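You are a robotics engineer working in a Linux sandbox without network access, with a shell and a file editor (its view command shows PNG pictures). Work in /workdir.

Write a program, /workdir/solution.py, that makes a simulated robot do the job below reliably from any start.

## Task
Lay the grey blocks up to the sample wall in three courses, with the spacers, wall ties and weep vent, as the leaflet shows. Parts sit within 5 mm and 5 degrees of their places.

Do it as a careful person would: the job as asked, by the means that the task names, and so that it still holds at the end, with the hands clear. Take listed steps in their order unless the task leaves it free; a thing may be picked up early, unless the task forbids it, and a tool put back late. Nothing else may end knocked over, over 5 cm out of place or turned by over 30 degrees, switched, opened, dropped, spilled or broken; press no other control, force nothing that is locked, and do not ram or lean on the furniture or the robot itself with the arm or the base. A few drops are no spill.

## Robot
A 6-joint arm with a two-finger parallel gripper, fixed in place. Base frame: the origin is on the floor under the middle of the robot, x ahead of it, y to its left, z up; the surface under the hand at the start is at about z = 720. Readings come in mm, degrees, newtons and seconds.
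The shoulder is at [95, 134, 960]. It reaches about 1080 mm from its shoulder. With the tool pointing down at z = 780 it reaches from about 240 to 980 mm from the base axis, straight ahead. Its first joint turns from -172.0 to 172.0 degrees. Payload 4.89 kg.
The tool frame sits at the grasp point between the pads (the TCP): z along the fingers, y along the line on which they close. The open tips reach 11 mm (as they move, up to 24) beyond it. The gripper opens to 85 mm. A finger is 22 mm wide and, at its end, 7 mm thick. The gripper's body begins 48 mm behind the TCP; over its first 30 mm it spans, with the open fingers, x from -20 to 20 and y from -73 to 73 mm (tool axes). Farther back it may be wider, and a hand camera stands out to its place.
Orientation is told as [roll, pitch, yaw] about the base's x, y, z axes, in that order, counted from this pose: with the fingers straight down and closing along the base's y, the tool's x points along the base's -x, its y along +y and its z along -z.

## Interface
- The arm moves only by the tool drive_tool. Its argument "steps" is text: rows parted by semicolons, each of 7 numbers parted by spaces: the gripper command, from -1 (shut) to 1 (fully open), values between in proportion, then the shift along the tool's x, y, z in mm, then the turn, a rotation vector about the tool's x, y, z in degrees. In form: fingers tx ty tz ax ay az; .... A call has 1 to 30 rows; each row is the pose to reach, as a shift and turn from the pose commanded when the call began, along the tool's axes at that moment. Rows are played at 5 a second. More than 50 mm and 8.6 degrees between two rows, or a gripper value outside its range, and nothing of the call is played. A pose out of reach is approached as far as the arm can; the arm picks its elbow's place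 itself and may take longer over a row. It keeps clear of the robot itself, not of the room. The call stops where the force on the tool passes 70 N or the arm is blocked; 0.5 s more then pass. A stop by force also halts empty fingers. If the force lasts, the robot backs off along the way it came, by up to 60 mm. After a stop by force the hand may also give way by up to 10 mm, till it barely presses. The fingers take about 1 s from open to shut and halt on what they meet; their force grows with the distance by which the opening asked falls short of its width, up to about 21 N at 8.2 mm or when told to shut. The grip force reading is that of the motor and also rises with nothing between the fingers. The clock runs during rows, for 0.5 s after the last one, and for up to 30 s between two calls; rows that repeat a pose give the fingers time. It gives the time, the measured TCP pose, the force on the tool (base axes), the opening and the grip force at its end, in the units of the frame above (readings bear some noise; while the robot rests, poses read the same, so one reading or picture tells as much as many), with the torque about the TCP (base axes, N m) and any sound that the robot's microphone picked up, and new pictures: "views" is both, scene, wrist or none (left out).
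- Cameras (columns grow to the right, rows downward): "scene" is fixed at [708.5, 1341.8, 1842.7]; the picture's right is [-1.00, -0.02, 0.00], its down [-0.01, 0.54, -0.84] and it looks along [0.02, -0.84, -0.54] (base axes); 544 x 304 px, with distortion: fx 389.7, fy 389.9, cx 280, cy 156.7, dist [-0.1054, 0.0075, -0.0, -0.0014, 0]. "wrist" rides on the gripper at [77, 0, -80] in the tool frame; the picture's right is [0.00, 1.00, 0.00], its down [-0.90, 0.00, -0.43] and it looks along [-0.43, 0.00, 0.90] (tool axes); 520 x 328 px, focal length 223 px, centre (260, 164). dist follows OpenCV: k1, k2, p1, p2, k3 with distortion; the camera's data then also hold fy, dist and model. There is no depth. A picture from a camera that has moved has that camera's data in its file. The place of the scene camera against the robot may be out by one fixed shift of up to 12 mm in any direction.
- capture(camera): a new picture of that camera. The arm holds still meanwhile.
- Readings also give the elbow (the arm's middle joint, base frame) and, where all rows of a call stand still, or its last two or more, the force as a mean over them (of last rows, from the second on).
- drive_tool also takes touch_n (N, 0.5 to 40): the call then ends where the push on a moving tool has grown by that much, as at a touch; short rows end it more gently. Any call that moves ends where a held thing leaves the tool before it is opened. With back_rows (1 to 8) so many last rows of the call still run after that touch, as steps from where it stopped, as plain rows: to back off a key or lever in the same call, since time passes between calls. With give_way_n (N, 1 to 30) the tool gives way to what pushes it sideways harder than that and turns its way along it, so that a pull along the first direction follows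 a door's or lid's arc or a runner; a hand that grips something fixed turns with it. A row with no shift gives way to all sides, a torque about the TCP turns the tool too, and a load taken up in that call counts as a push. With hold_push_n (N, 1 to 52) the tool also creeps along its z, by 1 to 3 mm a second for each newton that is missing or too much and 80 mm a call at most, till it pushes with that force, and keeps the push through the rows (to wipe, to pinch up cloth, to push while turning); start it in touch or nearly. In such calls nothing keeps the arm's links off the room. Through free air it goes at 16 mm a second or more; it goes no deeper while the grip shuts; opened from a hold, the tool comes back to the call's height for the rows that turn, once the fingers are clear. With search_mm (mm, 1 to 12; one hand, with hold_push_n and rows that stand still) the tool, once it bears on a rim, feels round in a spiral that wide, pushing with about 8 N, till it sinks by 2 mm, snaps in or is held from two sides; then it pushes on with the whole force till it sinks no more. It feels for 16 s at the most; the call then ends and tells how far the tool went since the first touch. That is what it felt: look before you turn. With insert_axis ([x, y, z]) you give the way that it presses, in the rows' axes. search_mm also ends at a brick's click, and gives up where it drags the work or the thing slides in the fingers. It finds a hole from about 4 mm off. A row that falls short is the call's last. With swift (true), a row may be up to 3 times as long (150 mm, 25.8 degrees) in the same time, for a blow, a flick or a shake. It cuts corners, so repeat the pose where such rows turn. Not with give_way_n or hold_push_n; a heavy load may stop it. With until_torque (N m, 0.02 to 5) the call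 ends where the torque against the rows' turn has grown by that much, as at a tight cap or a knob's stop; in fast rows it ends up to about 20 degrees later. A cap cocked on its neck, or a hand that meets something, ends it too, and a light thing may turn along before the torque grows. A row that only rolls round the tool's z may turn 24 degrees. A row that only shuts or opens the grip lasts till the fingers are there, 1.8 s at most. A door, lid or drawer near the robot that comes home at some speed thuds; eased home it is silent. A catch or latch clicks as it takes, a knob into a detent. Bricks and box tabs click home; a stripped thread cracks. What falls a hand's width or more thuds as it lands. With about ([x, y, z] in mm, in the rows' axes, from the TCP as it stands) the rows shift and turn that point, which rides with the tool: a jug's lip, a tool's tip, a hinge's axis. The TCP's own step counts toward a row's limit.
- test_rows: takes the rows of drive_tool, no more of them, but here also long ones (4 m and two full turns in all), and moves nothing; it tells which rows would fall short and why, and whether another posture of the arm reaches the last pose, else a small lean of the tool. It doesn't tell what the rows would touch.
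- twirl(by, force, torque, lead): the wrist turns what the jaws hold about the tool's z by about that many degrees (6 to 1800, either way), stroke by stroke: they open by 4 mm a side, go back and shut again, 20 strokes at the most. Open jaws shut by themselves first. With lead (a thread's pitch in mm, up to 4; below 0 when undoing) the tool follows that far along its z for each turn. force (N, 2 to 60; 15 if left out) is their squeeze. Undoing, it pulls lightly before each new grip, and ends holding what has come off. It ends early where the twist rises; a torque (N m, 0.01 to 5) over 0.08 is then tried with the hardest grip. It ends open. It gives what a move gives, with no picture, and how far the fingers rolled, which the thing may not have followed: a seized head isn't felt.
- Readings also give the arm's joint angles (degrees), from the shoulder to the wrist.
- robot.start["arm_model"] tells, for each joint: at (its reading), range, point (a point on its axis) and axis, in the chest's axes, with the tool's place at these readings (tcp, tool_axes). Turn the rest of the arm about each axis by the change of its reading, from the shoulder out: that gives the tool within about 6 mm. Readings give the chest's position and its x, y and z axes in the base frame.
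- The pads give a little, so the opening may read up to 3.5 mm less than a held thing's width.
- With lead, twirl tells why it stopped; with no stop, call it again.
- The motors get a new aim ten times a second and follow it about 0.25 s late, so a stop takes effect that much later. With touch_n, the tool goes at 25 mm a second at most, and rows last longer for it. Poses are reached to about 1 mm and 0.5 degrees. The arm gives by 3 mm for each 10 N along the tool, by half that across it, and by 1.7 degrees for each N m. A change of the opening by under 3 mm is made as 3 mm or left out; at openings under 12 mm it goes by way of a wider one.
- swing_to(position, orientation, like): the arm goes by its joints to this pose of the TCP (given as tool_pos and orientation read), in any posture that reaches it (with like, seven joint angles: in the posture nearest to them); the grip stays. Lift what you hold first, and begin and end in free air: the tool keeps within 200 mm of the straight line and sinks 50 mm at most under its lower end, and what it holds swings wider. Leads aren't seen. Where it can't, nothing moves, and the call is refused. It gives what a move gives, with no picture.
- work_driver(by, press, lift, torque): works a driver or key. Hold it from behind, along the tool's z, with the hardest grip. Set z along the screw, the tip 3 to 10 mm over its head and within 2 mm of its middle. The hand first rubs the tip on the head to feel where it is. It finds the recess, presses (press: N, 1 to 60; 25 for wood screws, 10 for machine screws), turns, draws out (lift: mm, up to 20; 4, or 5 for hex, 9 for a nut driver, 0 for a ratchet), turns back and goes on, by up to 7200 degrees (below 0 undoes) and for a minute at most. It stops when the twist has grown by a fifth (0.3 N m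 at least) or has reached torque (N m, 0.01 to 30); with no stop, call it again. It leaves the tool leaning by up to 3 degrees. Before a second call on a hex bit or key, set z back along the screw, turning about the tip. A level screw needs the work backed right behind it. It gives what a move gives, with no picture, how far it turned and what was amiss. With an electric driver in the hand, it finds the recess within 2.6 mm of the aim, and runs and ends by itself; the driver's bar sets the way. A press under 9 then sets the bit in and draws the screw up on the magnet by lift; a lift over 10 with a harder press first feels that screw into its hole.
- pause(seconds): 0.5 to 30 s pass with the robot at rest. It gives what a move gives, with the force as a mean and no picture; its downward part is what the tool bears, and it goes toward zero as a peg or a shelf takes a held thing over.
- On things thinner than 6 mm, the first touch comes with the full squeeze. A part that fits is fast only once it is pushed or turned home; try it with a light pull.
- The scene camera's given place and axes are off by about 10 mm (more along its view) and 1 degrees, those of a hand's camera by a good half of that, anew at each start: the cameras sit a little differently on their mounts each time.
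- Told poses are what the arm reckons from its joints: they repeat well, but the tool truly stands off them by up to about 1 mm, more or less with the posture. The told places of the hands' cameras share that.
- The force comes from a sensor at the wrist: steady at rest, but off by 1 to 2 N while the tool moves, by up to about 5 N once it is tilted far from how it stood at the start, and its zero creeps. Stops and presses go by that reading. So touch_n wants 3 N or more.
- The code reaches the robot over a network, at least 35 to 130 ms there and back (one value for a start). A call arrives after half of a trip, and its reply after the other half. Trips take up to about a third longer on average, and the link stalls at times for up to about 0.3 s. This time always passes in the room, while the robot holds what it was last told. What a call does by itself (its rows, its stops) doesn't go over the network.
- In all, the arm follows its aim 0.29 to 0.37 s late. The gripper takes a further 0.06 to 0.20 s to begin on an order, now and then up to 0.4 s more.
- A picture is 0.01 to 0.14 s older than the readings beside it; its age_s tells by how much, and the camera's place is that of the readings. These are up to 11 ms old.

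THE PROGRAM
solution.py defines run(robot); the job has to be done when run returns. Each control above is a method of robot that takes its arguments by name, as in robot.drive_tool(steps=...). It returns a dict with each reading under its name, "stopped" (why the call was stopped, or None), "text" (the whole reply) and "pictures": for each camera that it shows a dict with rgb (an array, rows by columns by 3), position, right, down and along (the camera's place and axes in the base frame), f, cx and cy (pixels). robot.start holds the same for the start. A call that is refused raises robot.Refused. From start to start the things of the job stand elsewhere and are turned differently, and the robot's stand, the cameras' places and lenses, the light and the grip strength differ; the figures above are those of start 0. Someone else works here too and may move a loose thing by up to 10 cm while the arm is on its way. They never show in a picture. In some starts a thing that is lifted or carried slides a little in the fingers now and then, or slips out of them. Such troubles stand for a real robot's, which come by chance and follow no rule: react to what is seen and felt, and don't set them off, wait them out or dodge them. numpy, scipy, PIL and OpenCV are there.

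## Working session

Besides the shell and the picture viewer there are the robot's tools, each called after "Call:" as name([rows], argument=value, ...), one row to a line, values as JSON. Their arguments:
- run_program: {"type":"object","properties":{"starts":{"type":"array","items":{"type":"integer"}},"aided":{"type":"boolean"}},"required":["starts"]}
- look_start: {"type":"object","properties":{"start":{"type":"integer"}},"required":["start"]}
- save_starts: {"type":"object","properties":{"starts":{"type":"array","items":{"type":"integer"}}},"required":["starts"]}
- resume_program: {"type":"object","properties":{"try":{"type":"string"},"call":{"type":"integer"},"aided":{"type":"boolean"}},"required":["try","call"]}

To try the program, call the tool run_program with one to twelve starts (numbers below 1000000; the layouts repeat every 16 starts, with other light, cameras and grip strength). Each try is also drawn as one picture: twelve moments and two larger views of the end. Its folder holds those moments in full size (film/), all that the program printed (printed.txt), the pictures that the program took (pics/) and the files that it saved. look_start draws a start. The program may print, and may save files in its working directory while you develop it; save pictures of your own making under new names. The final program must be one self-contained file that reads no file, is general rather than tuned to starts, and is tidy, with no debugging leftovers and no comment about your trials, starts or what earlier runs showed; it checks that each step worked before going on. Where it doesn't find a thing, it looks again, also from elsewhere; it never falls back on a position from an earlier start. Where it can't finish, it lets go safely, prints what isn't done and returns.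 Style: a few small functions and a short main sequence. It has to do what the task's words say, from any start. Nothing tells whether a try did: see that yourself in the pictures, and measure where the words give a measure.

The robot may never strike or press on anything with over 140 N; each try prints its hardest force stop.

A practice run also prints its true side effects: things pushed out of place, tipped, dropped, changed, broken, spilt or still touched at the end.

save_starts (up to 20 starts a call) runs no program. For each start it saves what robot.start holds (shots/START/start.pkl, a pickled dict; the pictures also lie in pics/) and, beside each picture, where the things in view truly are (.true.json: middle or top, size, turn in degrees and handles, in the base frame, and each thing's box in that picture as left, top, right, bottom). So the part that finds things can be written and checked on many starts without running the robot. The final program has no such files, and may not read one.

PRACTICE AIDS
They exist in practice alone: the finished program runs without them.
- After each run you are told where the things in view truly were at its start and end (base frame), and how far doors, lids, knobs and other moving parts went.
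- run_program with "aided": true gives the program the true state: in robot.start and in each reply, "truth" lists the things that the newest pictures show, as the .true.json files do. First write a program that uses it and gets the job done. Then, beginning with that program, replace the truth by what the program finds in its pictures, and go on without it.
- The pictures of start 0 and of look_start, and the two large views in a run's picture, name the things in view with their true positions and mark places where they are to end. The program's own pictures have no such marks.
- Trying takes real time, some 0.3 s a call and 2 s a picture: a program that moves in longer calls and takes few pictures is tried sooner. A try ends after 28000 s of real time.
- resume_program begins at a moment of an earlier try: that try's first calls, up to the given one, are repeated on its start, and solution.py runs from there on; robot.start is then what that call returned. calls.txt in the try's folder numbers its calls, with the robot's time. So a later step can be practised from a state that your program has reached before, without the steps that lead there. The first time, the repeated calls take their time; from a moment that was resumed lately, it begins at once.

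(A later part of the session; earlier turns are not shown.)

```bash
cd /workdir && wc -l src/*.py && cat build.sh && cat src/a_geom.py src/b_arm.py
```

```text
  146 src/a_geom.py
  130 src/b_arm.py
  228 src/c_view.py
  172 src/d_things.py
   16 src/dev_cab.py
   45 src/dev_phys.py
   22 src/dev_probe.py
   41 src/dev_survey.py
  156 src/e_find.py
  228 src/f_site.py
  221 src/g_plan.py
  242 src/h_act.py
   43 src/z_dev.py
 1690 total
#!/bin/bash
# build.sh dev|final
cd /workdir/src
cat [a-h]_*.py > ../v/lib.py; echo 'def LOG(*a,**k): pass' >> ../v/lib.py
if [ "$1" = final ]; then cat [a-h]_*.py | grep -v '#dev$' > ../solution.py
else cat [a-h]_*.py z_dev.py > ../solution.py; fi
python3 -m py_compile ../solution.py && wc -l ../solution.py
"""Builds the block leaf of a cavity wall, step by step as the leaflet shows.

Poses are 4 x 4 matrices in the base frame, in mm. The wall's frame lies on the bench top under the
middle of the row of pegs: x runs along the wall, y towards the sample wall, z up.
"""
import copy
import heapq
import itertools
from collections import namedtuple
from functools import lru_cache

import cv2
import numpy as np
from scipy.ndimage import maximum_filter
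from scipy.optimize import least_squares
from scipy.signal import fftconvolve
from scipy.spatial.transform import Rotation

BENCH_Z = 720.0
PLATE = 8.0
BLOCK_WIDTH, BLOCK_HEIGHT, JOINT = 56.0, 57.15, 9.5
COURSE = BLOCK_HEIGHT + JOINT
PITCH = 101.6
HOLE_RADIUS, STUD, STUD_FOOT, STUD_TIP, FLANGE = 14.85, 14.0, 13.5, 10.4, 25.0
PEGS = PITCH * np.array([-1.5, -0.5, 0.5, 1.5])
BRICK_HOLES = np.array([[x, 183.8, 142.0] for x in (-156.6, -101.6, -46.6, 46.6, 101.6, 156.6)])
BRICK_HOLE_RADIUS = 17.0
BRACKETS = np.array([[-PITCH, 94.7, PLATE + BLOCK_HEIGHT], [PITCH, 94.7, PLATE + BLOCK_HEIGHT],
                     [0.0, 94.7, PLATE + BLOCK_HEIGHT + COURSE]])
TIE_LENGTH, TIE_HALF_WIDTH, TIE_HOOK, WIRE = 107.0, 16.0, 30.5, 2.4
VENT_SIZE = np.array([68.0, 7.0, 62.5])
FULL_OPEN = 85.0
UP = np.array([0.0, 0.0, 1.0])
UPRIGHT = np.eye(4)
DOWNWARD = np.diag([-1.0, 1.0, -1.0])


class Trouble(Exception):
    """A move that did not work; it may be tried again after a fresh look."""


# ---------------------------------------------------------------- geometry

def frame(rotation, position):
    T = np.eye(4)
    T[:3, :3], T[:3, 3] = rotation, position
    return T


def shift(x=0.0, y=0.0, z=0.0):
    return frame(np.eye(3), (x, y, z))


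def turn(x=0.0, y=0.0, z=0.0):
    """A turn by a rotation vector, in degrees."""
    return frame(cv2.Rodrigues(np.radians([x, y, z]).astype(float))[0], 0)


def nudges(rows):
    """Poses from rows of three shifts and a rotation vector."""
    poses = np.tile(np.eye(4), (len(rows), 1, 1))
    poses[:, :3, :3], poses[:, :3, 3] = Rotation.from_rotvec(rows[:, 3:], degrees=True).as_matrix(), rows[:, :3]
    return poses


def nudge(six):
    return nudges(np.array([six], float))[0]


def inverse(T):
    return frame(T[:3, :3].T, -T[:3, :3].T @ T[:3, 3])


def apply(T, points):
    return np.asarray(points, float) @ T[:3, :3].T + T[:3, 3]


def unit(v):
    return v / (np.linalg.norm(v, axis=-1, keepdims=True) + 1e-12)


def cross(a, b):
    return np.array([a[1] * b[2] - a[2] * b[1], a[2] * b[0] - a[0] * b[2], a[0] * b[1] - a[1] * b[0]])


def rotation_vector(T):
    return Rotation.from_matrix(T[:3, :3]).as_rotvec(degrees=True)


def gap(A, B):
    """Distance and angle between two poses."""
    return np.linalg.norm(A[:3, 3] - B[:3, 3]), np.linalg.norm(rotation_vector(inverse(A) @ B))


def heading(T):
    return np.degrees(np.arctan2(T[1, 0], T[0, 0]))


def tilt(T):
    return np.degrees(np.arccos(np.clip(abs(T[2, 2]), 0, 1)))


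def circle(count):
    angle = np.linspace(0, 2 * np.pi, count, endpoint=False)
    return np.c_[np.cos(angle), np.sin(angle), 0 * angle]


def box(x, y, z, T=np.eye(4)):
    """A box as (pose of its middle, half sizes), from its three ranges in the frame T."""
    low, high = np.array([x, y, z], float).T
    return T @ shift(*(low + high) / 2), abs(high - low) / 2


def moved(T, boxes):
    return [(T @ middle, half) for middle, half in boxes]


def corners(one_box):
    middle, half = one_box
    return apply(middle, half * np.array(list(itertools.product((-1, 1), repeat=3))))


def in_box_frames(points, boxes):
    """The points in each box's frame and the boxes' half sizes, indexed by axis, box and point."""
    middles, halves = (np.array(column, np.float32) for column in zip(*boxes))
    axes = middles[:, :3, :3].transpose(2, 0, 1)
    local = axes.reshape(-1, 3) @ np.float32(points).T
    return local.reshape(3, len(boxes), -1) - (axes * middles[:, :3, 3]).sum(2)[..., None], halves.T[..., None]


def distance_to(boxes, points):
    """Signed distance from each point to the nearest box."""
    local, half = in_box_frames(points, boxes)
    out = abs(local) - half
    return (np.sqrt((np.maximum(out, 0) ** 2).sum(0)) + np.minimum(out.max(0), 0)).min(0)


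def hidden_by(boxes, points, eye):
    """Which points have a box between them and the eye."""
    if not boxes or not len(points):
        return np.zeros(len(points), bool)
    start, half = in_box_frames(points + 3 * unit(eye - points), boxes)
    ray = in_box_frames(eye[None], boxes)[0] - start + 1e-9
    a, b = (-half - start) / ray, (half - start) / ray
    enter, leave = np.minimum(a, b).max(0), np.maximum(a, b).min(0)
    return (np.maximum(enter, 0) < np.minimum(leave, 1)).any(0)

# ---------------------------------------------------------------- the arm

NO_LOAD = np.zeros((0, 3))
BACKWARDS = np.sin(np.radians(12))  # swung farther round, the arm meets the robot's body


def tip_reach(opening):
    """How far the fingertips stand beyond the TCP; the linkage pushes them out as they shut."""
    return np.sqrt(57.5 ** 2 - (opening / 2 - 5.7) ** 2) - 33.0


def finger_boxes(opening, margin=0.0):
    tip, inner, m = tip_reach(opening), opening / 2, margin
    return [box((-w - m, w + m), (side * (inner - m), side * (inner + thick + m)), (tip - back, tip - front + m))
            for side in (-1, 1) for w, thick, front, back in ((11, 7, 1, 40), (7, 13, 4, 45), (13, 27, 44, 90))]


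@lru_cache
def hand_balls(opening):
    """Balls (x, y, z, radius) in the tool's frame that cover the fingers, the body and the camera."""
    tip, inner = tip_reach(opening), opening / 2
    layers = [(tip - back, inner + thick, wide) for back, thick, wide in
              ((0, 7, 11), (6, 7.5, 11), (12, 9, 11), (20, 11, 11), (30, 13, 11), (38, 15, 13), (47, 30, 16))]
    layers += [(z, max(outer, inner + 33), 20) for z, outer in ((-40, 44), (-49, 54), (-58, 62), (-70, 62), (-82, 62))]
    fingers = [(x * wide, side * y, z, 0) for z, outer, wide in layers
               for side in (-1, 1) for x in (-1, 0, 1) for y in (inner, (inner + outer) / 2, outer)]
    collar = [(x, y, z, 8) for x, y, _ in 47 * circle(24) for z in (-90, -105, -120)]
    body = [(0, y, -68, 21) for y in (-20, 0, 20)] + [(0, 0, z, 44) for z in range(-125, -280, -25)]
    camera = [(x, y, z, 20) for x, z in ((77, -95), (85, -114), (55, -112)) for y in (-5, 5)]
    return np.array(fingers + collar + body + camera, float)


class Arm:
    """Kinematics and straight moves."""

    def __init__(self, robot):
        self.robot, self.reply, self.asked = robot, robot.start, FULL_OPEN
        model = robot.start["arm_model"]
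        point, side = np.array(model["point"]), np.array(model["axis"][1])
        self.shoulder = point[0] + robot.start["chest position"]
        flat = point - np.outer((point - point[0]) @ side, side)
        self.upper, self.fore = np.linalg.norm(flat[3] - flat[1]), np.linalg.norm(flat[4] - flat[3])
        self.offset = (point[5] - point[0]) @ side
        self.wrist = abs((point[6] - point[5]) @ model["axis"][5])
        self.hand = abs((model["tcp"] - point[5]) @ model["axis"][6])

    @property
    def tool(self):
        rotation = Rotation.from_euler("xyz", self.reply["orientation"], degrees=True).as_matrix()
        return frame(rotation @ DOWNWARD, self.reply["tool_pos"])

    @property
    def opening(self):
        return self.reply["opening"]

    def wrist_axes(self, position, along):
        """The wrist's centre, the axis of the elbow and the axis of the fifth joint."""
        centre = position - self.hand * along
        x, y, _ = centre - self.shoulder
        swing = np.arctan2(y, x) - np.arcsin(min(1, self.offset / np.hypot(x, y)))
        side = np.array([-np.sin(swing), np.cos(swing), 0])
        return centre, side, unit(cross(along, side))

    def roll(self, T):
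        """The angle of the last joint."""
        fifth = self.wrist_axes(T[:3, 3], T[:3, 2])[2]
        return np.degrees(np.arctan2(fifth @ T[:3, 1], -fifth @ T[:3, 0]))

    def link_balls(self, T):
        """Balls that cover the forearm and the wrist with the tool at T; None if T is out of reach."""
        centre, side, fifth = self.wrist_axes(T[:3, 3], T[:3, 2])
        fourth = centre - self.wrist * fifth
        span = fourth - self.offset * side - self.shoulder
        length, ahead = np.linalg.norm(span), cross(side, UP)
        if not 230 < length < self.upper + self.fore - 4 or span @ ahead < 60 or ahead[0] < -BACKWARDS \
                or abs(self.roll(T)) > 170 or abs(side @ T[:3, 2]) > 0.94:
            return None
        along = (self.upper ** 2 - self.fore ** 2 + length ** 2) / (2 * length)
        elbow = self.shoulder + unit(span) * along + unit(cross(span, side)) * np.sqrt(self.upper ** 2 - along ** 2)
        end = self.shoulder + span
        links = [(elbow, elbow + 80 * side, 67, 3), (elbow, end, 52, 14), (end - 30 * side, end, 54, 2),
                 (end, fourth, 50, 6), (fourth - 30 * fifth, centre, 50, 6), (centre - 30 * T[:3, 2], centre, 50, 2)]
        return np.vstack([np.outer(np.arange(n) / (n - 1), (*b - a, 0)) + (*a, radius) for a, b, radius, n in links])

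    def clearance(self, T, opening, obstacles, load=NO_LOAD):
        """The room round the arm, the hand and the points that it carries, with the tool at T."""
        links = self.link_balls(T)
        if links is None:
            return -np.inf
        hand = hand_balls(opening)
        room = distance_to(obstacles, np.vstack([apply(T, load), apply(T, hand[:, :3]), links[:, :3]]))
        return (room - np.concatenate([np.zeros(len(load)), hand[:, 3], links[:, 3]])).min()

    def path(self, start, goal, step=40.0, angle=7.5):
        """A straight way that starts and ends gently, keeps level things level and the last joint in range."""
        *_, z, w = Rotation.from_matrix(goal[:3, :3] @ start[:3, :3].T).as_quat()
        yaw = 2 * np.degrees(np.arctan2(z, w))
        yaw += 360 * round((self.roll(start) - self.roll(goal) - yaw) / 360)
        swing, way = rotation_vector(turn(z=-yaw) @ goal @ inverse(start)), (goal - start)[:3, 3]
        rows = int(np.ceil(max(np.linalg.norm(way) / step, np.hypot(yaw, np.linalg.norm(swing)) / angle, 0.5)))
        marks = np.r_[(np.arange(rows) + 0.5) / rows, 1, 1]
        return [frame((turn(z=s * yaw) @ turn(*s * swing) @ start)[:3, :3], start[:3, 3] + s * way) for s in marks]

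    def play(self, poses, **options):
        """Drives through the poses; gives the reason if the robot stopped short."""
        for first in range(0, len(poses), 30):
            here, fingers = inverse(self.tool), 2 * self.asked / FULL_OPEN - 1
            steps = [here @ T for T in poses[first:first + 30]]
            rows = [" ".join(f"{v:.3f}" for v in (fingers, *T[:3, 3], *rotation_vector(T))) for T in steps]
            try:
                self.reply = self.robot.drive_tool(steps="; ".join(rows), **options)
            except self.robot.Refused as refusal:
                return str(refusal)
            if self.reply["stopped"]:
                return self.reply["stopped"]
        is_short = "out of reach" in self.reply["text"] and max(gap(self.tool, poses[-1])) > 3
        return "the arm fell short" if is_short else None

    def move(self, goal, **options):
        return self.play(self.path(self.tool, goal), **options)

    def set_fingers(self, opening):
        self.asked = float(np.clip(opening, 0, FULL_OPEN))
        self.play([self.tool] * 2)

    def is_holding(self):
        self.set_fingers(0)
        return self.opening > 2
```

```bash
cd /workdir && cat src/c_view.py src/d_things.py
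```

```text
# ---------------------------------------------------------------- pictures

class View:
    """A picture of the hand's camera; `mount` corrects the camera's told pose."""

    def __init__(self, picture, tool, opening, mount):
        self.shot, self.tool, self.fields = (picture, tool, opening), tool, {}
        self.told = frame(np.c_[picture["right"], picture["down"], picture["along"]], picture["position"])
        self.camera = self.told @ nudge(mount)
        self.eye = self.camera[:3, 3]
        self.focal, self.centre = picture["f"], np.array([picture["cx"], picture["cy"]]) - 0.5
        fingers = np.zeros(picture["rgb"].shape[:2], np.uint8)
        for finger in moved(tool, finger_boxes(opening)):
            cv2.fillConvexPoly(fingers, cv2.convexHull(self.project(corners(finger)).astype(np.int32)), 1)
        self.rgb = picture["rgb"].astype(np.float32)
        self.rgb[fingers > 0] = np.nan

    def project(self, points):
        local = apply(inverse(self.camera), points)
        return local[..., :2] / np.maximum(local[..., 2:], 1) * self.focal + self.centre

    def colours(self, points):
        return sample(self.rgb, self.project(points))

    def field(self, finder, blur):
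        if (finder, blur) not in self.fields:
            self.fields[finder, blur] = smoothed(self.field(finder, 0), blur) if blur else finder(self.rgb)
        return self.fields[finder, blur]

    def rectified(self, grid, blockers):
        """The picture on a grid of points; NaN where they are hidden or seen too flat."""
        coarse = grid[::4, ::4]
        hidden = hidden_by(blockers, coarse.reshape(-1, 3), self.eye).reshape(coarse.shape[:2])
        hidden |= unit(self.eye - coarse)[..., 2] < 0.5
        colours = self.colours(grid)
        colours[cv2.resize(hidden.astype(np.float32), grid.shape[1::-1]) > 0.2] = np.nan
        return colours


def sample(image, pixels):
    """The image's values at an array of (column, row) places; NaN outside."""
    flat = pixels.reshape(-1, 2).astype(np.float32)
    rows = np.resize(flat, (len(flat) // 1024 + 1, 1024, 2))
    values = cv2.remap(image, rows, None, cv2.INTER_LINEAR, borderValue=(np.nan,) * 4)
    return values.reshape(-1, *image.shape[2:])[:len(flat)].reshape(*pixels.shape[:-1], *image.shape[2:])


def smoothed(image, blur):
    """A blurred image that keeps its NaN to themselves."""
    known = cv2.GaussianBlur(np.isfinite(image).astype(np.float32), (0, 0), blur)
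    return cv2.GaussianBlur(np.nan_to_num(image), (0, 0), blur) / np.maximum(known, 1e-3) + 0 * image


def mean_of(values, axis=0, prior=1e-6):
    """The mean of what is not NaN; `prior` counts as that many more zeros."""
    return np.nansum(values, axis) / (np.isfinite(values).sum(axis) + prior)


def peaks(score, size, least):
    """Indices of the local maxima, best first."""
    found = np.argwhere((score == maximum_filter(score, size)) & (score > least))
    return sorted(map(tuple, found), key=lambda index: -score[index])


def slopes(image):
    """How steep an image is, and which way, as unit vectors with twice the angle."""
    dx, dy = cv2.Sobel(image, -1, 1, 0) / 8, cv2.Sobel(image, -1, 0, 1) / 8
    size = np.sqrt((dx * dx + dy * dy).sum(2)) + 1e-3
    return size, np.dstack([(dx * dx - dy * dy).sum(2), 2 * (dx * dy).sum(2)]) / size[..., None] ** 2


def edge_field(rgb):
    """Edges as such vectors; a clear edge has length 1 in any light."""
    size, way = slopes(smoothed(rgb, 0.7))
    return way * (size / (cv2.dilate(np.nan_to_num(size), np.ones((5, 5))) + 1 + 0.015 * rgb.mean(2)))[..., None]


def crest_field(rgb):
    """Sharp edges alone, without the soft shading that is seen from near by."""
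    size, way = slopes(smoothed(16 * np.sqrt(rgb + 10), 0.6))
    crest = np.maximum(size - smoothed(size, 1.5), 0)
    return way * (crest / (crest + 0.5 + 0.1 * size))[..., None]


def redness(rgb):
    return np.clip((np.log((rgb[..., 0] + 10) / (rgb[..., 1] + 10)) - 0.4) / 0.3, 0, 1)


def red_field(rgb):
    """The outlines of red things alone."""
    return crest_field(np.dstack([20 * redness(smoothed(rgb, 0.5))] * 2))


@lru_cache
def wire_field(width=0.8):
    """A finder of lines of that width that are brighter and bluer than both their sides."""
    def finder(rgb):
        shine = smoothed(np.log(rgb[..., 2] + 15), width)
        dx, dy, dxx, dyy, dxy = (cv2.Sobel(shine, -1, a, b) / 4 * (width / 0.8) ** (a + b)
                                 for a, b in ((1, 0), (0, 1), (2, 0), (0, 2), (1, 1)))
        field = np.dstack([dyy - dxx, -2 * dxy])
        size = np.linalg.norm(field, axis=2) + 1e-6
        ridge = np.maximum(np.minimum(size, -dxx - dyy) - 0.5 * np.hypot(dx, dy), 0)
        return field * (ridge / (ridge + 0.04) / size)[..., None]
    return finder


def doubled(tangents):
    """What the edge field shows where an edge runs along these tangents."""
    x, y = tangents[..., 0], tangents[..., 1]
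    return np.stack([y * y - x * x, -2 * x * y], -1)


def level_grid(T, x, y, z, step):
    """A grid of points on a level plane of the frame T."""
    xs, ys = np.meshgrid(np.arange(x[0], x[1], step), np.arange(y[0], y[1], step))
    return apply(T, np.stack([xs, ys, np.full(xs.shape, z)], -1))


# ---------------------------------------------------------------- finding shapes by their edges
# An edge sample is a row of: point, tangent, the normals of the two faces that meet there, and how far
# the edge is seen beside the point (the two sides of a wire).

def segment(a, b, face_a=UP, face_b=UP, spacing=6.0, beside=0.0):
    a, b = np.array(a, float), np.array(b, float)
    count = max(1, round(np.linalg.norm(b - a) / spacing))
    points = a + np.outer((np.arange(count) + 0.5) / count, b - a)
    return np.hstack([points, np.tile(np.r_[unit(b - a), face_a, face_b, beside], (count, 1))])


def wire(a, b, sides=(0.0,), spacing=6.0):
    return np.vstack([segment(a, b, 0 * UP, 0 * UP, spacing, beside) for beside in sides])


def ring(middle, radius, count=24, face=UP, outer=False):
    out, face = circle(count), np.tile(face, (count, 1))
    return np.c_[middle + radius * out, np.cross(UP, out), face, out if outer else face, np.zeros(count)]


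def rectangle(x, y, z, spacing=6.0):
    points = [(x[0], y[0], z), (x[1], y[0], z), (x[1], y[1], z), (x[0], y[1], z)]
    return np.vstack([segment(a, b, spacing=spacing) for a, b in zip(points, points[1:] + points[:1])])


def outline(one_box, spacing=6.0):
    """All twelve edges of a box."""
    middle, half = one_box
    return np.vstack([segment(*apply(middle, half * (i * b + j * c + [-a, a])), middle[:3, :3] @ b * i,
                              middle[:3, :3] @ c * j, spacing)
                      for a, b, c in (np.roll(np.eye(3), k, 0) for k in range(3)) for i in (-1, 1) for j in (-1, 1)])


def visible(view, edges, T, blockers):
    """The edge samples that face the camera and have nothing before them."""
    points = apply(T, edges[:, :3])
    to_eye = unit(view.eye - points) @ T[:3, :3]
    facing = np.maximum((to_eye * edges[:, 6:9]).sum(1), (to_eye * edges[:, 9:12]).sum(1)) > 0.1
    facing |= ~edges[:, 6:9].any(1)
    facing &= abs((to_eye * edges[:, 3:6]).sum(1)) < 0.95
    return edges[facing & ~hidden_by(blockers, points, view.eye)]


def evidence(view, edges, poses, finder=edge_field, blur=0):
    """How well the picture shows each edge sample (columns) at each of the poses (rows); NaN if unseen."""
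    local = (inverse(view.camera) @ poses).astype(np.float32)
    edges, rotations = edges.astype(np.float32), local[:, :3, :3].transpose(0, 2, 1)
    points, tangents = edges[:, :3] @ rotations + local[:, None, :3, 3], edges[:, 3:6] @ rotations
    depth = np.maximum(points[..., 2:], 1)
    rays = points[..., :2] / depth
    along = unit(tangents[..., :2] - rays * tangents[..., 2:])
    rays += along[..., ::-1] * np.float32([1, -1]) * edges[:, 12:] / depth
    return (sample(view.field(finder, blur), rays * view.focal + view.centre) * doubled(along)).sum(-1)


def quality(views, edges, T, blockers=(), finder=edge_field):
    """How clearly the edges are there, from 0 to about 0.8."""
    values = [evidence(view, visible(view, edges, T, blockers), T[None], finder)[0] for view in views]
    return mean_of(np.concatenate(values), prior=0.05 * len(edges))


def climb(seen, T, spread, pivot, blurs, reach=1.0, caution=0.0):
    """(score, pose) that fits best near T. `seen` lists (view, edges, finder), `spread` is the doubt in the six
    freedoms of the pivot, `reach` how many spreads wide the search starts and `caution` the price of straying."""
    def poses(steps):
        return T @ pivot @ nudges(steps * spread) @ inverse(pivot)

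    def shown(steps, blur):
        return np.hstack([evidence(view, edges, poses(steps), finder, blur) for view, edges, finder in seen])

    def score(steps, blur):
        return np.nan_to_num(shown(steps, blur), nan=0.1).sum(1) / count - caution * (steps ** 2).sum(1)
    random, freedoms = np.random.default_rng(0), np.count_nonzero(spread)
    mean, scatter = np.zeros((1, 6)), reach * np.diag(np.sign(spread))
    count = np.isfinite(shown(mean, 0)).sum() + 5
    for blur in np.repeat(blurs, 2 + freedoms // 2):
        steps = mean + random.standard_normal((30 * freedoms, 6)) @ scatter
        best = steps[np.argsort(-score(steps, blur))[:5 * freedoms]]
        scatter = np.linalg.qr(np.vstack([(best - mean) * np.sqrt(0.9 / len(best)), 0.3 * scatter]), "r")
        mean = best.mean(0, keepdims=True)
    return score(mean, 0)[0], poses(mean)[0]


def refine(views, edges, T, spread, blockers=(), pivot=np.eye(4), blurs=(3, 1.5, 0), finder=edge_field):
    return climb([(view, visible(view, edges, T, blockers), finder) for view in views], T, spread, pivot, blurs)[1]


def correlate(field, edges, step, yaws):
    """For each place of a level edge field: how well a flat outline fits there, and at which heading."""
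    field = np.nan_to_num(field) @ np.complex64([1, -1j])
    reach = int(np.linalg.norm(edges[:, :2], axis=1).max() / step) + 2
    scores = []
    for yaw in yaws:
        kernel, T = np.zeros((2 * reach + 1,) * 2, np.complex64), turn(z=yaw)
        columns, rows = np.rint(reach - apply(T, edges[:, :3])[:, :2] / step).astype(int).T
        np.add.at(kernel, (rows, columns), doubled(apply(T, edges[:, 3:6])) @ [1, 1j] / len(edges))
        scores.append(fftconvolve(field, kernel, "same").real)
    return np.max(scores, 0), np.array(yaws)[np.argmax(scores, 0)]


def spot(views, edges, area, yaws, count, blockers=(), step=2.5, finder=edge_field):
    """Likely poses, in an area (frame, x range, y range), of a thing with this flat outline on its top."""
    T, x, y = area
    grid = level_grid(T, x, y, np.median(edges[:, 2]), step)
    field = mean_of([finder(view.rectified(grid, blockers)) for view in views], prior=0.3)
    score, yaw = correlate(smoothed(field.astype(np.float32), 1), edges, step, yaws)
    return [T @ shift(x[0] + step * column, y[0] + step * row) @ turn(z=yaw[row, column])
            for row, column in peaks(score, 15, 0.05)[:count]]


# ---------------------------------------------------------------- the things of the job

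Grip = namedtuple("Grip", "pose width cost")


class Kind:
    """A sort of part. `edges` are looked for when it is upright and `hull` when it is not; `plain` is the least
    quality of a true fit from near by. `turns` leave it the same, `lies` are the ways it can lie by itself, and
    `rests` the ways it may be set on the bench, best first. `entry` is how deep it goes into its place, `play` how far
    it may be off there, `drop` how far it may be let sink and `touch` the push that shows it is down. `sliding` and
    `slipping` are the doubts in its pose on the bench and in the tool's frame."""

    def __init__(self, name, boxes, edges, grips, turns, lies, entry, hull=None, rests=(UPRIGHT,), play=2.0, drop=0,
                 touch=4, sliding=(3, 3, 0, 0, 0, 2), slipping=(3, 0.4, 3, 0.4, 4, 0.4), plain=0.3):
        self.name, self.boxes, self.grips = name, boxes, sorted(grips, key=lambda one: one.cost)
        self.edges, self.hull, self.plain = edges, edges if hull is None else hull, plain
        self.turns, self.lies, self.rests = turns, lies, rests
        self.entry, self.play, self.drop, self.touch = entry, play, drop, touch
        self.sliding, self.slipping = sliding, slipping
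        self.points = np.vstack([np.vstack([corners(one), outline(one, 25)[:, :3]]) for one in boxes])
        self.middle = shift(*self.points.mean(0))


class Part:
    def __init__(self, kind, pose):
        self.kind, self.pose = kind, pose

    @property
    def boxes(self):
        return moved(self.pose, self.kind.boxes)

    @property
    def points(self):
        return apply(self.pose, self.kind.points)

    @property
    def middle(self):
        return (self.pose @ self.kind.middle)[:3, 3]

    @property
    def edges(self):
        return self.kind.edges if self.pose[2, 2] > 0.9 else self.kind.hull

    @property
    def pivot(self):
        """A level frame at the part's middle, in the part's frame."""
        return inverse(self.pose) @ shift(*self.middle) @ turn(z=heading(self.pose))


def grip(anchor, width, depth, pitch=0, cost=0.0):
    """The fingers close along the anchor's y, with their tips that far beyond it."""
    return Grip(anchor @ turn(y=pitch) @ frame(DOWNWARD, 0) @ shift(z=depth - tip_reach(width)),
                width, cost + abs(pitch) / 5)


def about_z(step):
    return [turn(z=yaw) for yaw in range(0, 360, step)]


def block_kind(name, holes):
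    x, y, z, chamfer = (np.ptp(holes) + PITCH - JOINT) / 2, BLOCK_WIDTH / 2, BLOCK_HEIGHT, 0.9
    rings = [ring((hole, 0, z - chamfer), HOLE_RADIUS) for hole in holes]
    edges = np.vstack(rings + [rectangle((-x, x), (-y, y), z - chamfer)])
    hull = np.vstack(rings + [ring((hole, 0, chamfer), HOLE_RADIUS, face=-UP) for hole in holes]
                     + [outline(box((-x, x), (-y, y), (chamfer / 2, z - chamfer / 2)))])
    grips = [grip(shift(z=z / 2) @ turn(x=roll) @ shift(z=13.4) @ half, z if roll else 2 * y, 20, pitch, abs(roll) / 30)
             for roll in (0, 90, -90) for half in about_z(180) for pitch in range(-40, 41, 10)]
    return Kind(name, [box((-x, x), (-y, y), (0, z))], edges, grips, about_z(180), (UPRIGHT, turn(x=90), turn(y=90)),
                STUD, hull, rests=[turn(x=roll) for roll in (0, 30, -30)], touch=4 + 0.1 * x)


def spacer_kind():
    top = 2 * STUD + JOINT
    edges = [ring((0, 0, STUD), FLANGE, 36, -UP, True), ring((0, 0, top - STUD), FLANGE, 36, UP, True),
             ring((0, 0, 0), STUD_TIP, 16, -UP), ring((0, 0, top), STUD_TIP, 16),
             ring((0, 0, STUD), STUD_FOOT, 16, -UP), ring((0, 0, top - STUD), STUD_FOOT, 16)]
    boxes = [box((-23, 23), (-12, 12), (STUD, top - STUD), turn(z=yaw)) for yaw in (0, 60, 120)]
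    grips = [grip(shift(z=top / 2) @ yaw, 2 * FLANGE, 7 - abs(pitch) / 15, pitch)
             for yaw in about_z(20) for pitch in (0, -22, 22, -44, 44)]
    lies = [UPRIGHT] + [yaw @ turn(y=lean) for lean in (44, 90) for yaw in about_z(45)]
    return Kind("spacer", boxes + [box((-11, 11), (-11, 11), (0, top))], np.vstack(edges), grips, about_z(45), lies, STUD,
                drop=8, sliding=(3, 3, 0, 0, 0, 0), slipping=(3, 0.4, 3, 1, 4, 0), plain=0.2)


TIE_MIDDLE = shift(-TIE_LENGTH / 2)


def tie_wires():
    """The tie lies along x, with its knees at the origin and its hooks down."""
    x, y, z = -TIE_LENGTH, TIE_HALF_WIDTH, -TIE_HOOK
    bends = [(0, y, z), (0, y, 0), (x, y, 0), (x, -y, 0), (0, -y, 0), (0, -y, z)]
    return list(zip(bends, bends[1:]))


def tie_kind():
    boxes = [box(*zip(np.minimum(a, b) - WIRE, np.maximum(a, b) + WIRE)) for a, b in tie_wires()]
    edges = np.vstack([wire(a, b, (-WIRE, WIRE), 4) for a, b in tie_wires()])
    backs = {44: 0, 52: 1, 36: 1, 26: 3, 12: 6, 66: 6, 80: 6, 92: 6}
    grips = [grip(shift(-back) @ turn(x=roll) @ turn(z=yaw), 2 * (TIE_HALF_WIDTH + WIRE), depth, pitch,
                  cost + (11 - depth) / 2 + yaw / 60 + abs(roll) / 3)
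             for back, cost in backs.items() for yaw in (0, 180) for pitch in range(-45, 46, 15)
             for depth, roll in ((11, 0), (7, 0), (11, -15), (11, 15))]
    pinches = [(shift(-back, side * TIE_HALF_WIDTH) @ turn(x=roll), 15 + backs[back])
               for back in (44, 80, 12) for side in (-1, 1) for roll in range(0, 360, 15)]
    pinches += [(shift(0, side * TIE_HALF_WIDTH, 10 - TIE_HOOK) @ turn(y=90) @ turn(x=roll), 18)
                for side in (-1, 1) for roll in range(0, 360, 45)]
    grips += [grip(anchor @ half, 2 * WIRE, 7, pitch, cost)
              for anchor, cost in pinches for half in about_z(180) for pitch in (0, -22, 22, -45, 45, -68, 68)]
    lies = [turn(y=-15.5)] + [turn(x=roll) for roll in (90, -90, 180)]
    rests = [lies[0] @ turn(x=roll) for roll in (0, 25, -25)] + lies[1:]
    return Kind("tie", boxes, edges, grips, [UPRIGHT], lies, TIE_HOOK + WIRE, rests=rests, drop=7,
                slipping=(3, 0.4, 3, 2, 4, 0.4), plain=0.27)


def vent_kind():
    """The vent stands along x, its grille towards -x."""
    x, y, z = VENT_SIZE
    body = box((-x / 2, x / 2), (-y / 2, y / 2), (0, z))
    turns = UPRIGHT, shift(z=z) @ turn(x=180)
    grips = [grip(top @ shift(z=z) @ half, y, depth, cost=12 - depth)
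             for top in turns for half in about_z(180) for depth in (12, 3.5)]
    grips += [grip(top @ shift(0, side * off, z - back) @ turn(x=-side * roll) @ turn(z=yaw), x, 0, cost=15 + off / 2)
              for top in turns for side in (-1, 1) for yaw in (90, -90) for back in (13, 22) for roll in (35, 50)
              for off in 11 * np.cos(np.radians(roll)) - np.array([0, 1.5, 4])]
    return Kind("vent", [body], outline(body, 3), grips, turns, (UPRIGHT, turn(x=90)), BLOCK_HEIGHT, rests=turns, play=0.9,
                drop=10, slipping=(1.5, 0.4, 0.7, 0.4, 0.5, 0.4))


BLOCKS = FULL, HALF = block_kind("block", (-PITCH / 2, PITCH / 2)), block_kind("half block", (0,))
SPACER, TIE, VENT = spacer_kind(), tie_kind(), vent_kind()


def leaflet_steps():
    """The parts and their places in the wall's frame, in the leaflet's order."""
    def blocks(course, *places):
        return [(kind, shift(x, 0, PLATE + course * COURSE)) for kind, x in places]

    def spacers(course):
        return [(SPACER, shift(x, 0, PLATE + course * COURSE + BLOCK_HEIGHT - STUD)) for x in PEGS]

    def ties(brackets):
        return [(TIE, shift(*hole + WIRE * UP) @ turn(z=90)) for hole in brackets]
    apart = 1.0  # the play on the pegs is used to widen the joint that takes the vent
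    return (blocks(0, (FULL, -PITCH - apart), (FULL, PITCH + apart))
            + [(VENT, shift(0, 6, PLATE) @ turn(z=90))] + spacers(0) + ties(BRACKETS[:2])
            + blocks(1, (FULL, 0), (HALF, PEGS[0]), (HALF, PEGS[3])) + spacers(1) + ties(BRACKETS[2:])
            + blocks(2, (FULL, -PITCH), (FULL, PITCH)))


STEPS = leaflet_steps()
BENCH = (-553, 553), (-225, 422)
TALL_BOXES = [box((-198.5, 198.5), (113, 138), (0, 147)), box((-198.5, 198.5), (138, 230), (0, 142)),  # sample wall
              box((-240, 240), (254, 425), (0, 102)), box((-256, 256), (236, 460), (102, 125)),  # leaflet's stand
              box((-228, 228), (0, 120), (0, 300), shift(0, 236, 125) @ turn(x=-24))]  # leaflet
ROOM_BOXES = (TALL_BOXES + [box(*BENCH, (-40, 0)), box((-212, 212), (-36, 232), (0, PLATE)),
                            box((645, 1200), (-195, 500), (-700, 1200)), box((570, 700), (174, 500), (-20, 1200))]
              + [box((x - 11, x + 11), (-11, 11), (0, PLATE + STUD)) for x in PEGS]
              + [box((x - 26, x + 26), (86, 113), (z - 4, z)) for x, _, z in BRACKETS])
WALL_TOP = np.vstack([ring(hole, BRICK_HOLE_RADIUS) for hole in BRICK_HOLES]
                     + [rectangle((-198.5, 198.5), (113, 138), 147, 12)])
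WALL_EDGES = np.vstack([WALL_TOP] + [ring((x, 0, PLATE + STUD), STUD_TIP, 16) for x in PEGS]
                       + [ring(hole + (x, 0, 0), 4.5, 8) for hole in BRACKETS for x in (-TIE_HALF_WIDTH, TIE_HALF_WIDTH)])
RAILS = [((-100, 100), (39.5, 63.5)), ((-100, 100), (-60.5, -44))]
TIE_SLOTS = np.array([(x, 51.4, 32.5) for x in (-69.8, 0, 69.8)])
RACK_BOXES = ([box(x, y, (0, 32.5)) for x, y in RAILS]
              + [box((-154, 100), (-65, 68), (0, 4)), box((-145, -122), (-28, 28), (0, 16))])
RACK_EDGES = np.vstack([rectangle(x, y, 32.5) for x, y in RAILS]
                       + [ring(slot + (x, 0, 0), 4.5, 8) for slot in TIE_SLOTS for x in (-TIE_HALF_WIDTH, TIE_HALF_WIDTH)])
RACKED = ([Part(VENT, shift(-133.6, 1, 4.5) @ turn(z=90))]
          + [Part(TIE, shift(*slot + WIRE * UP) @ turn(z=90)) for slot in TIE_SLOTS])
```

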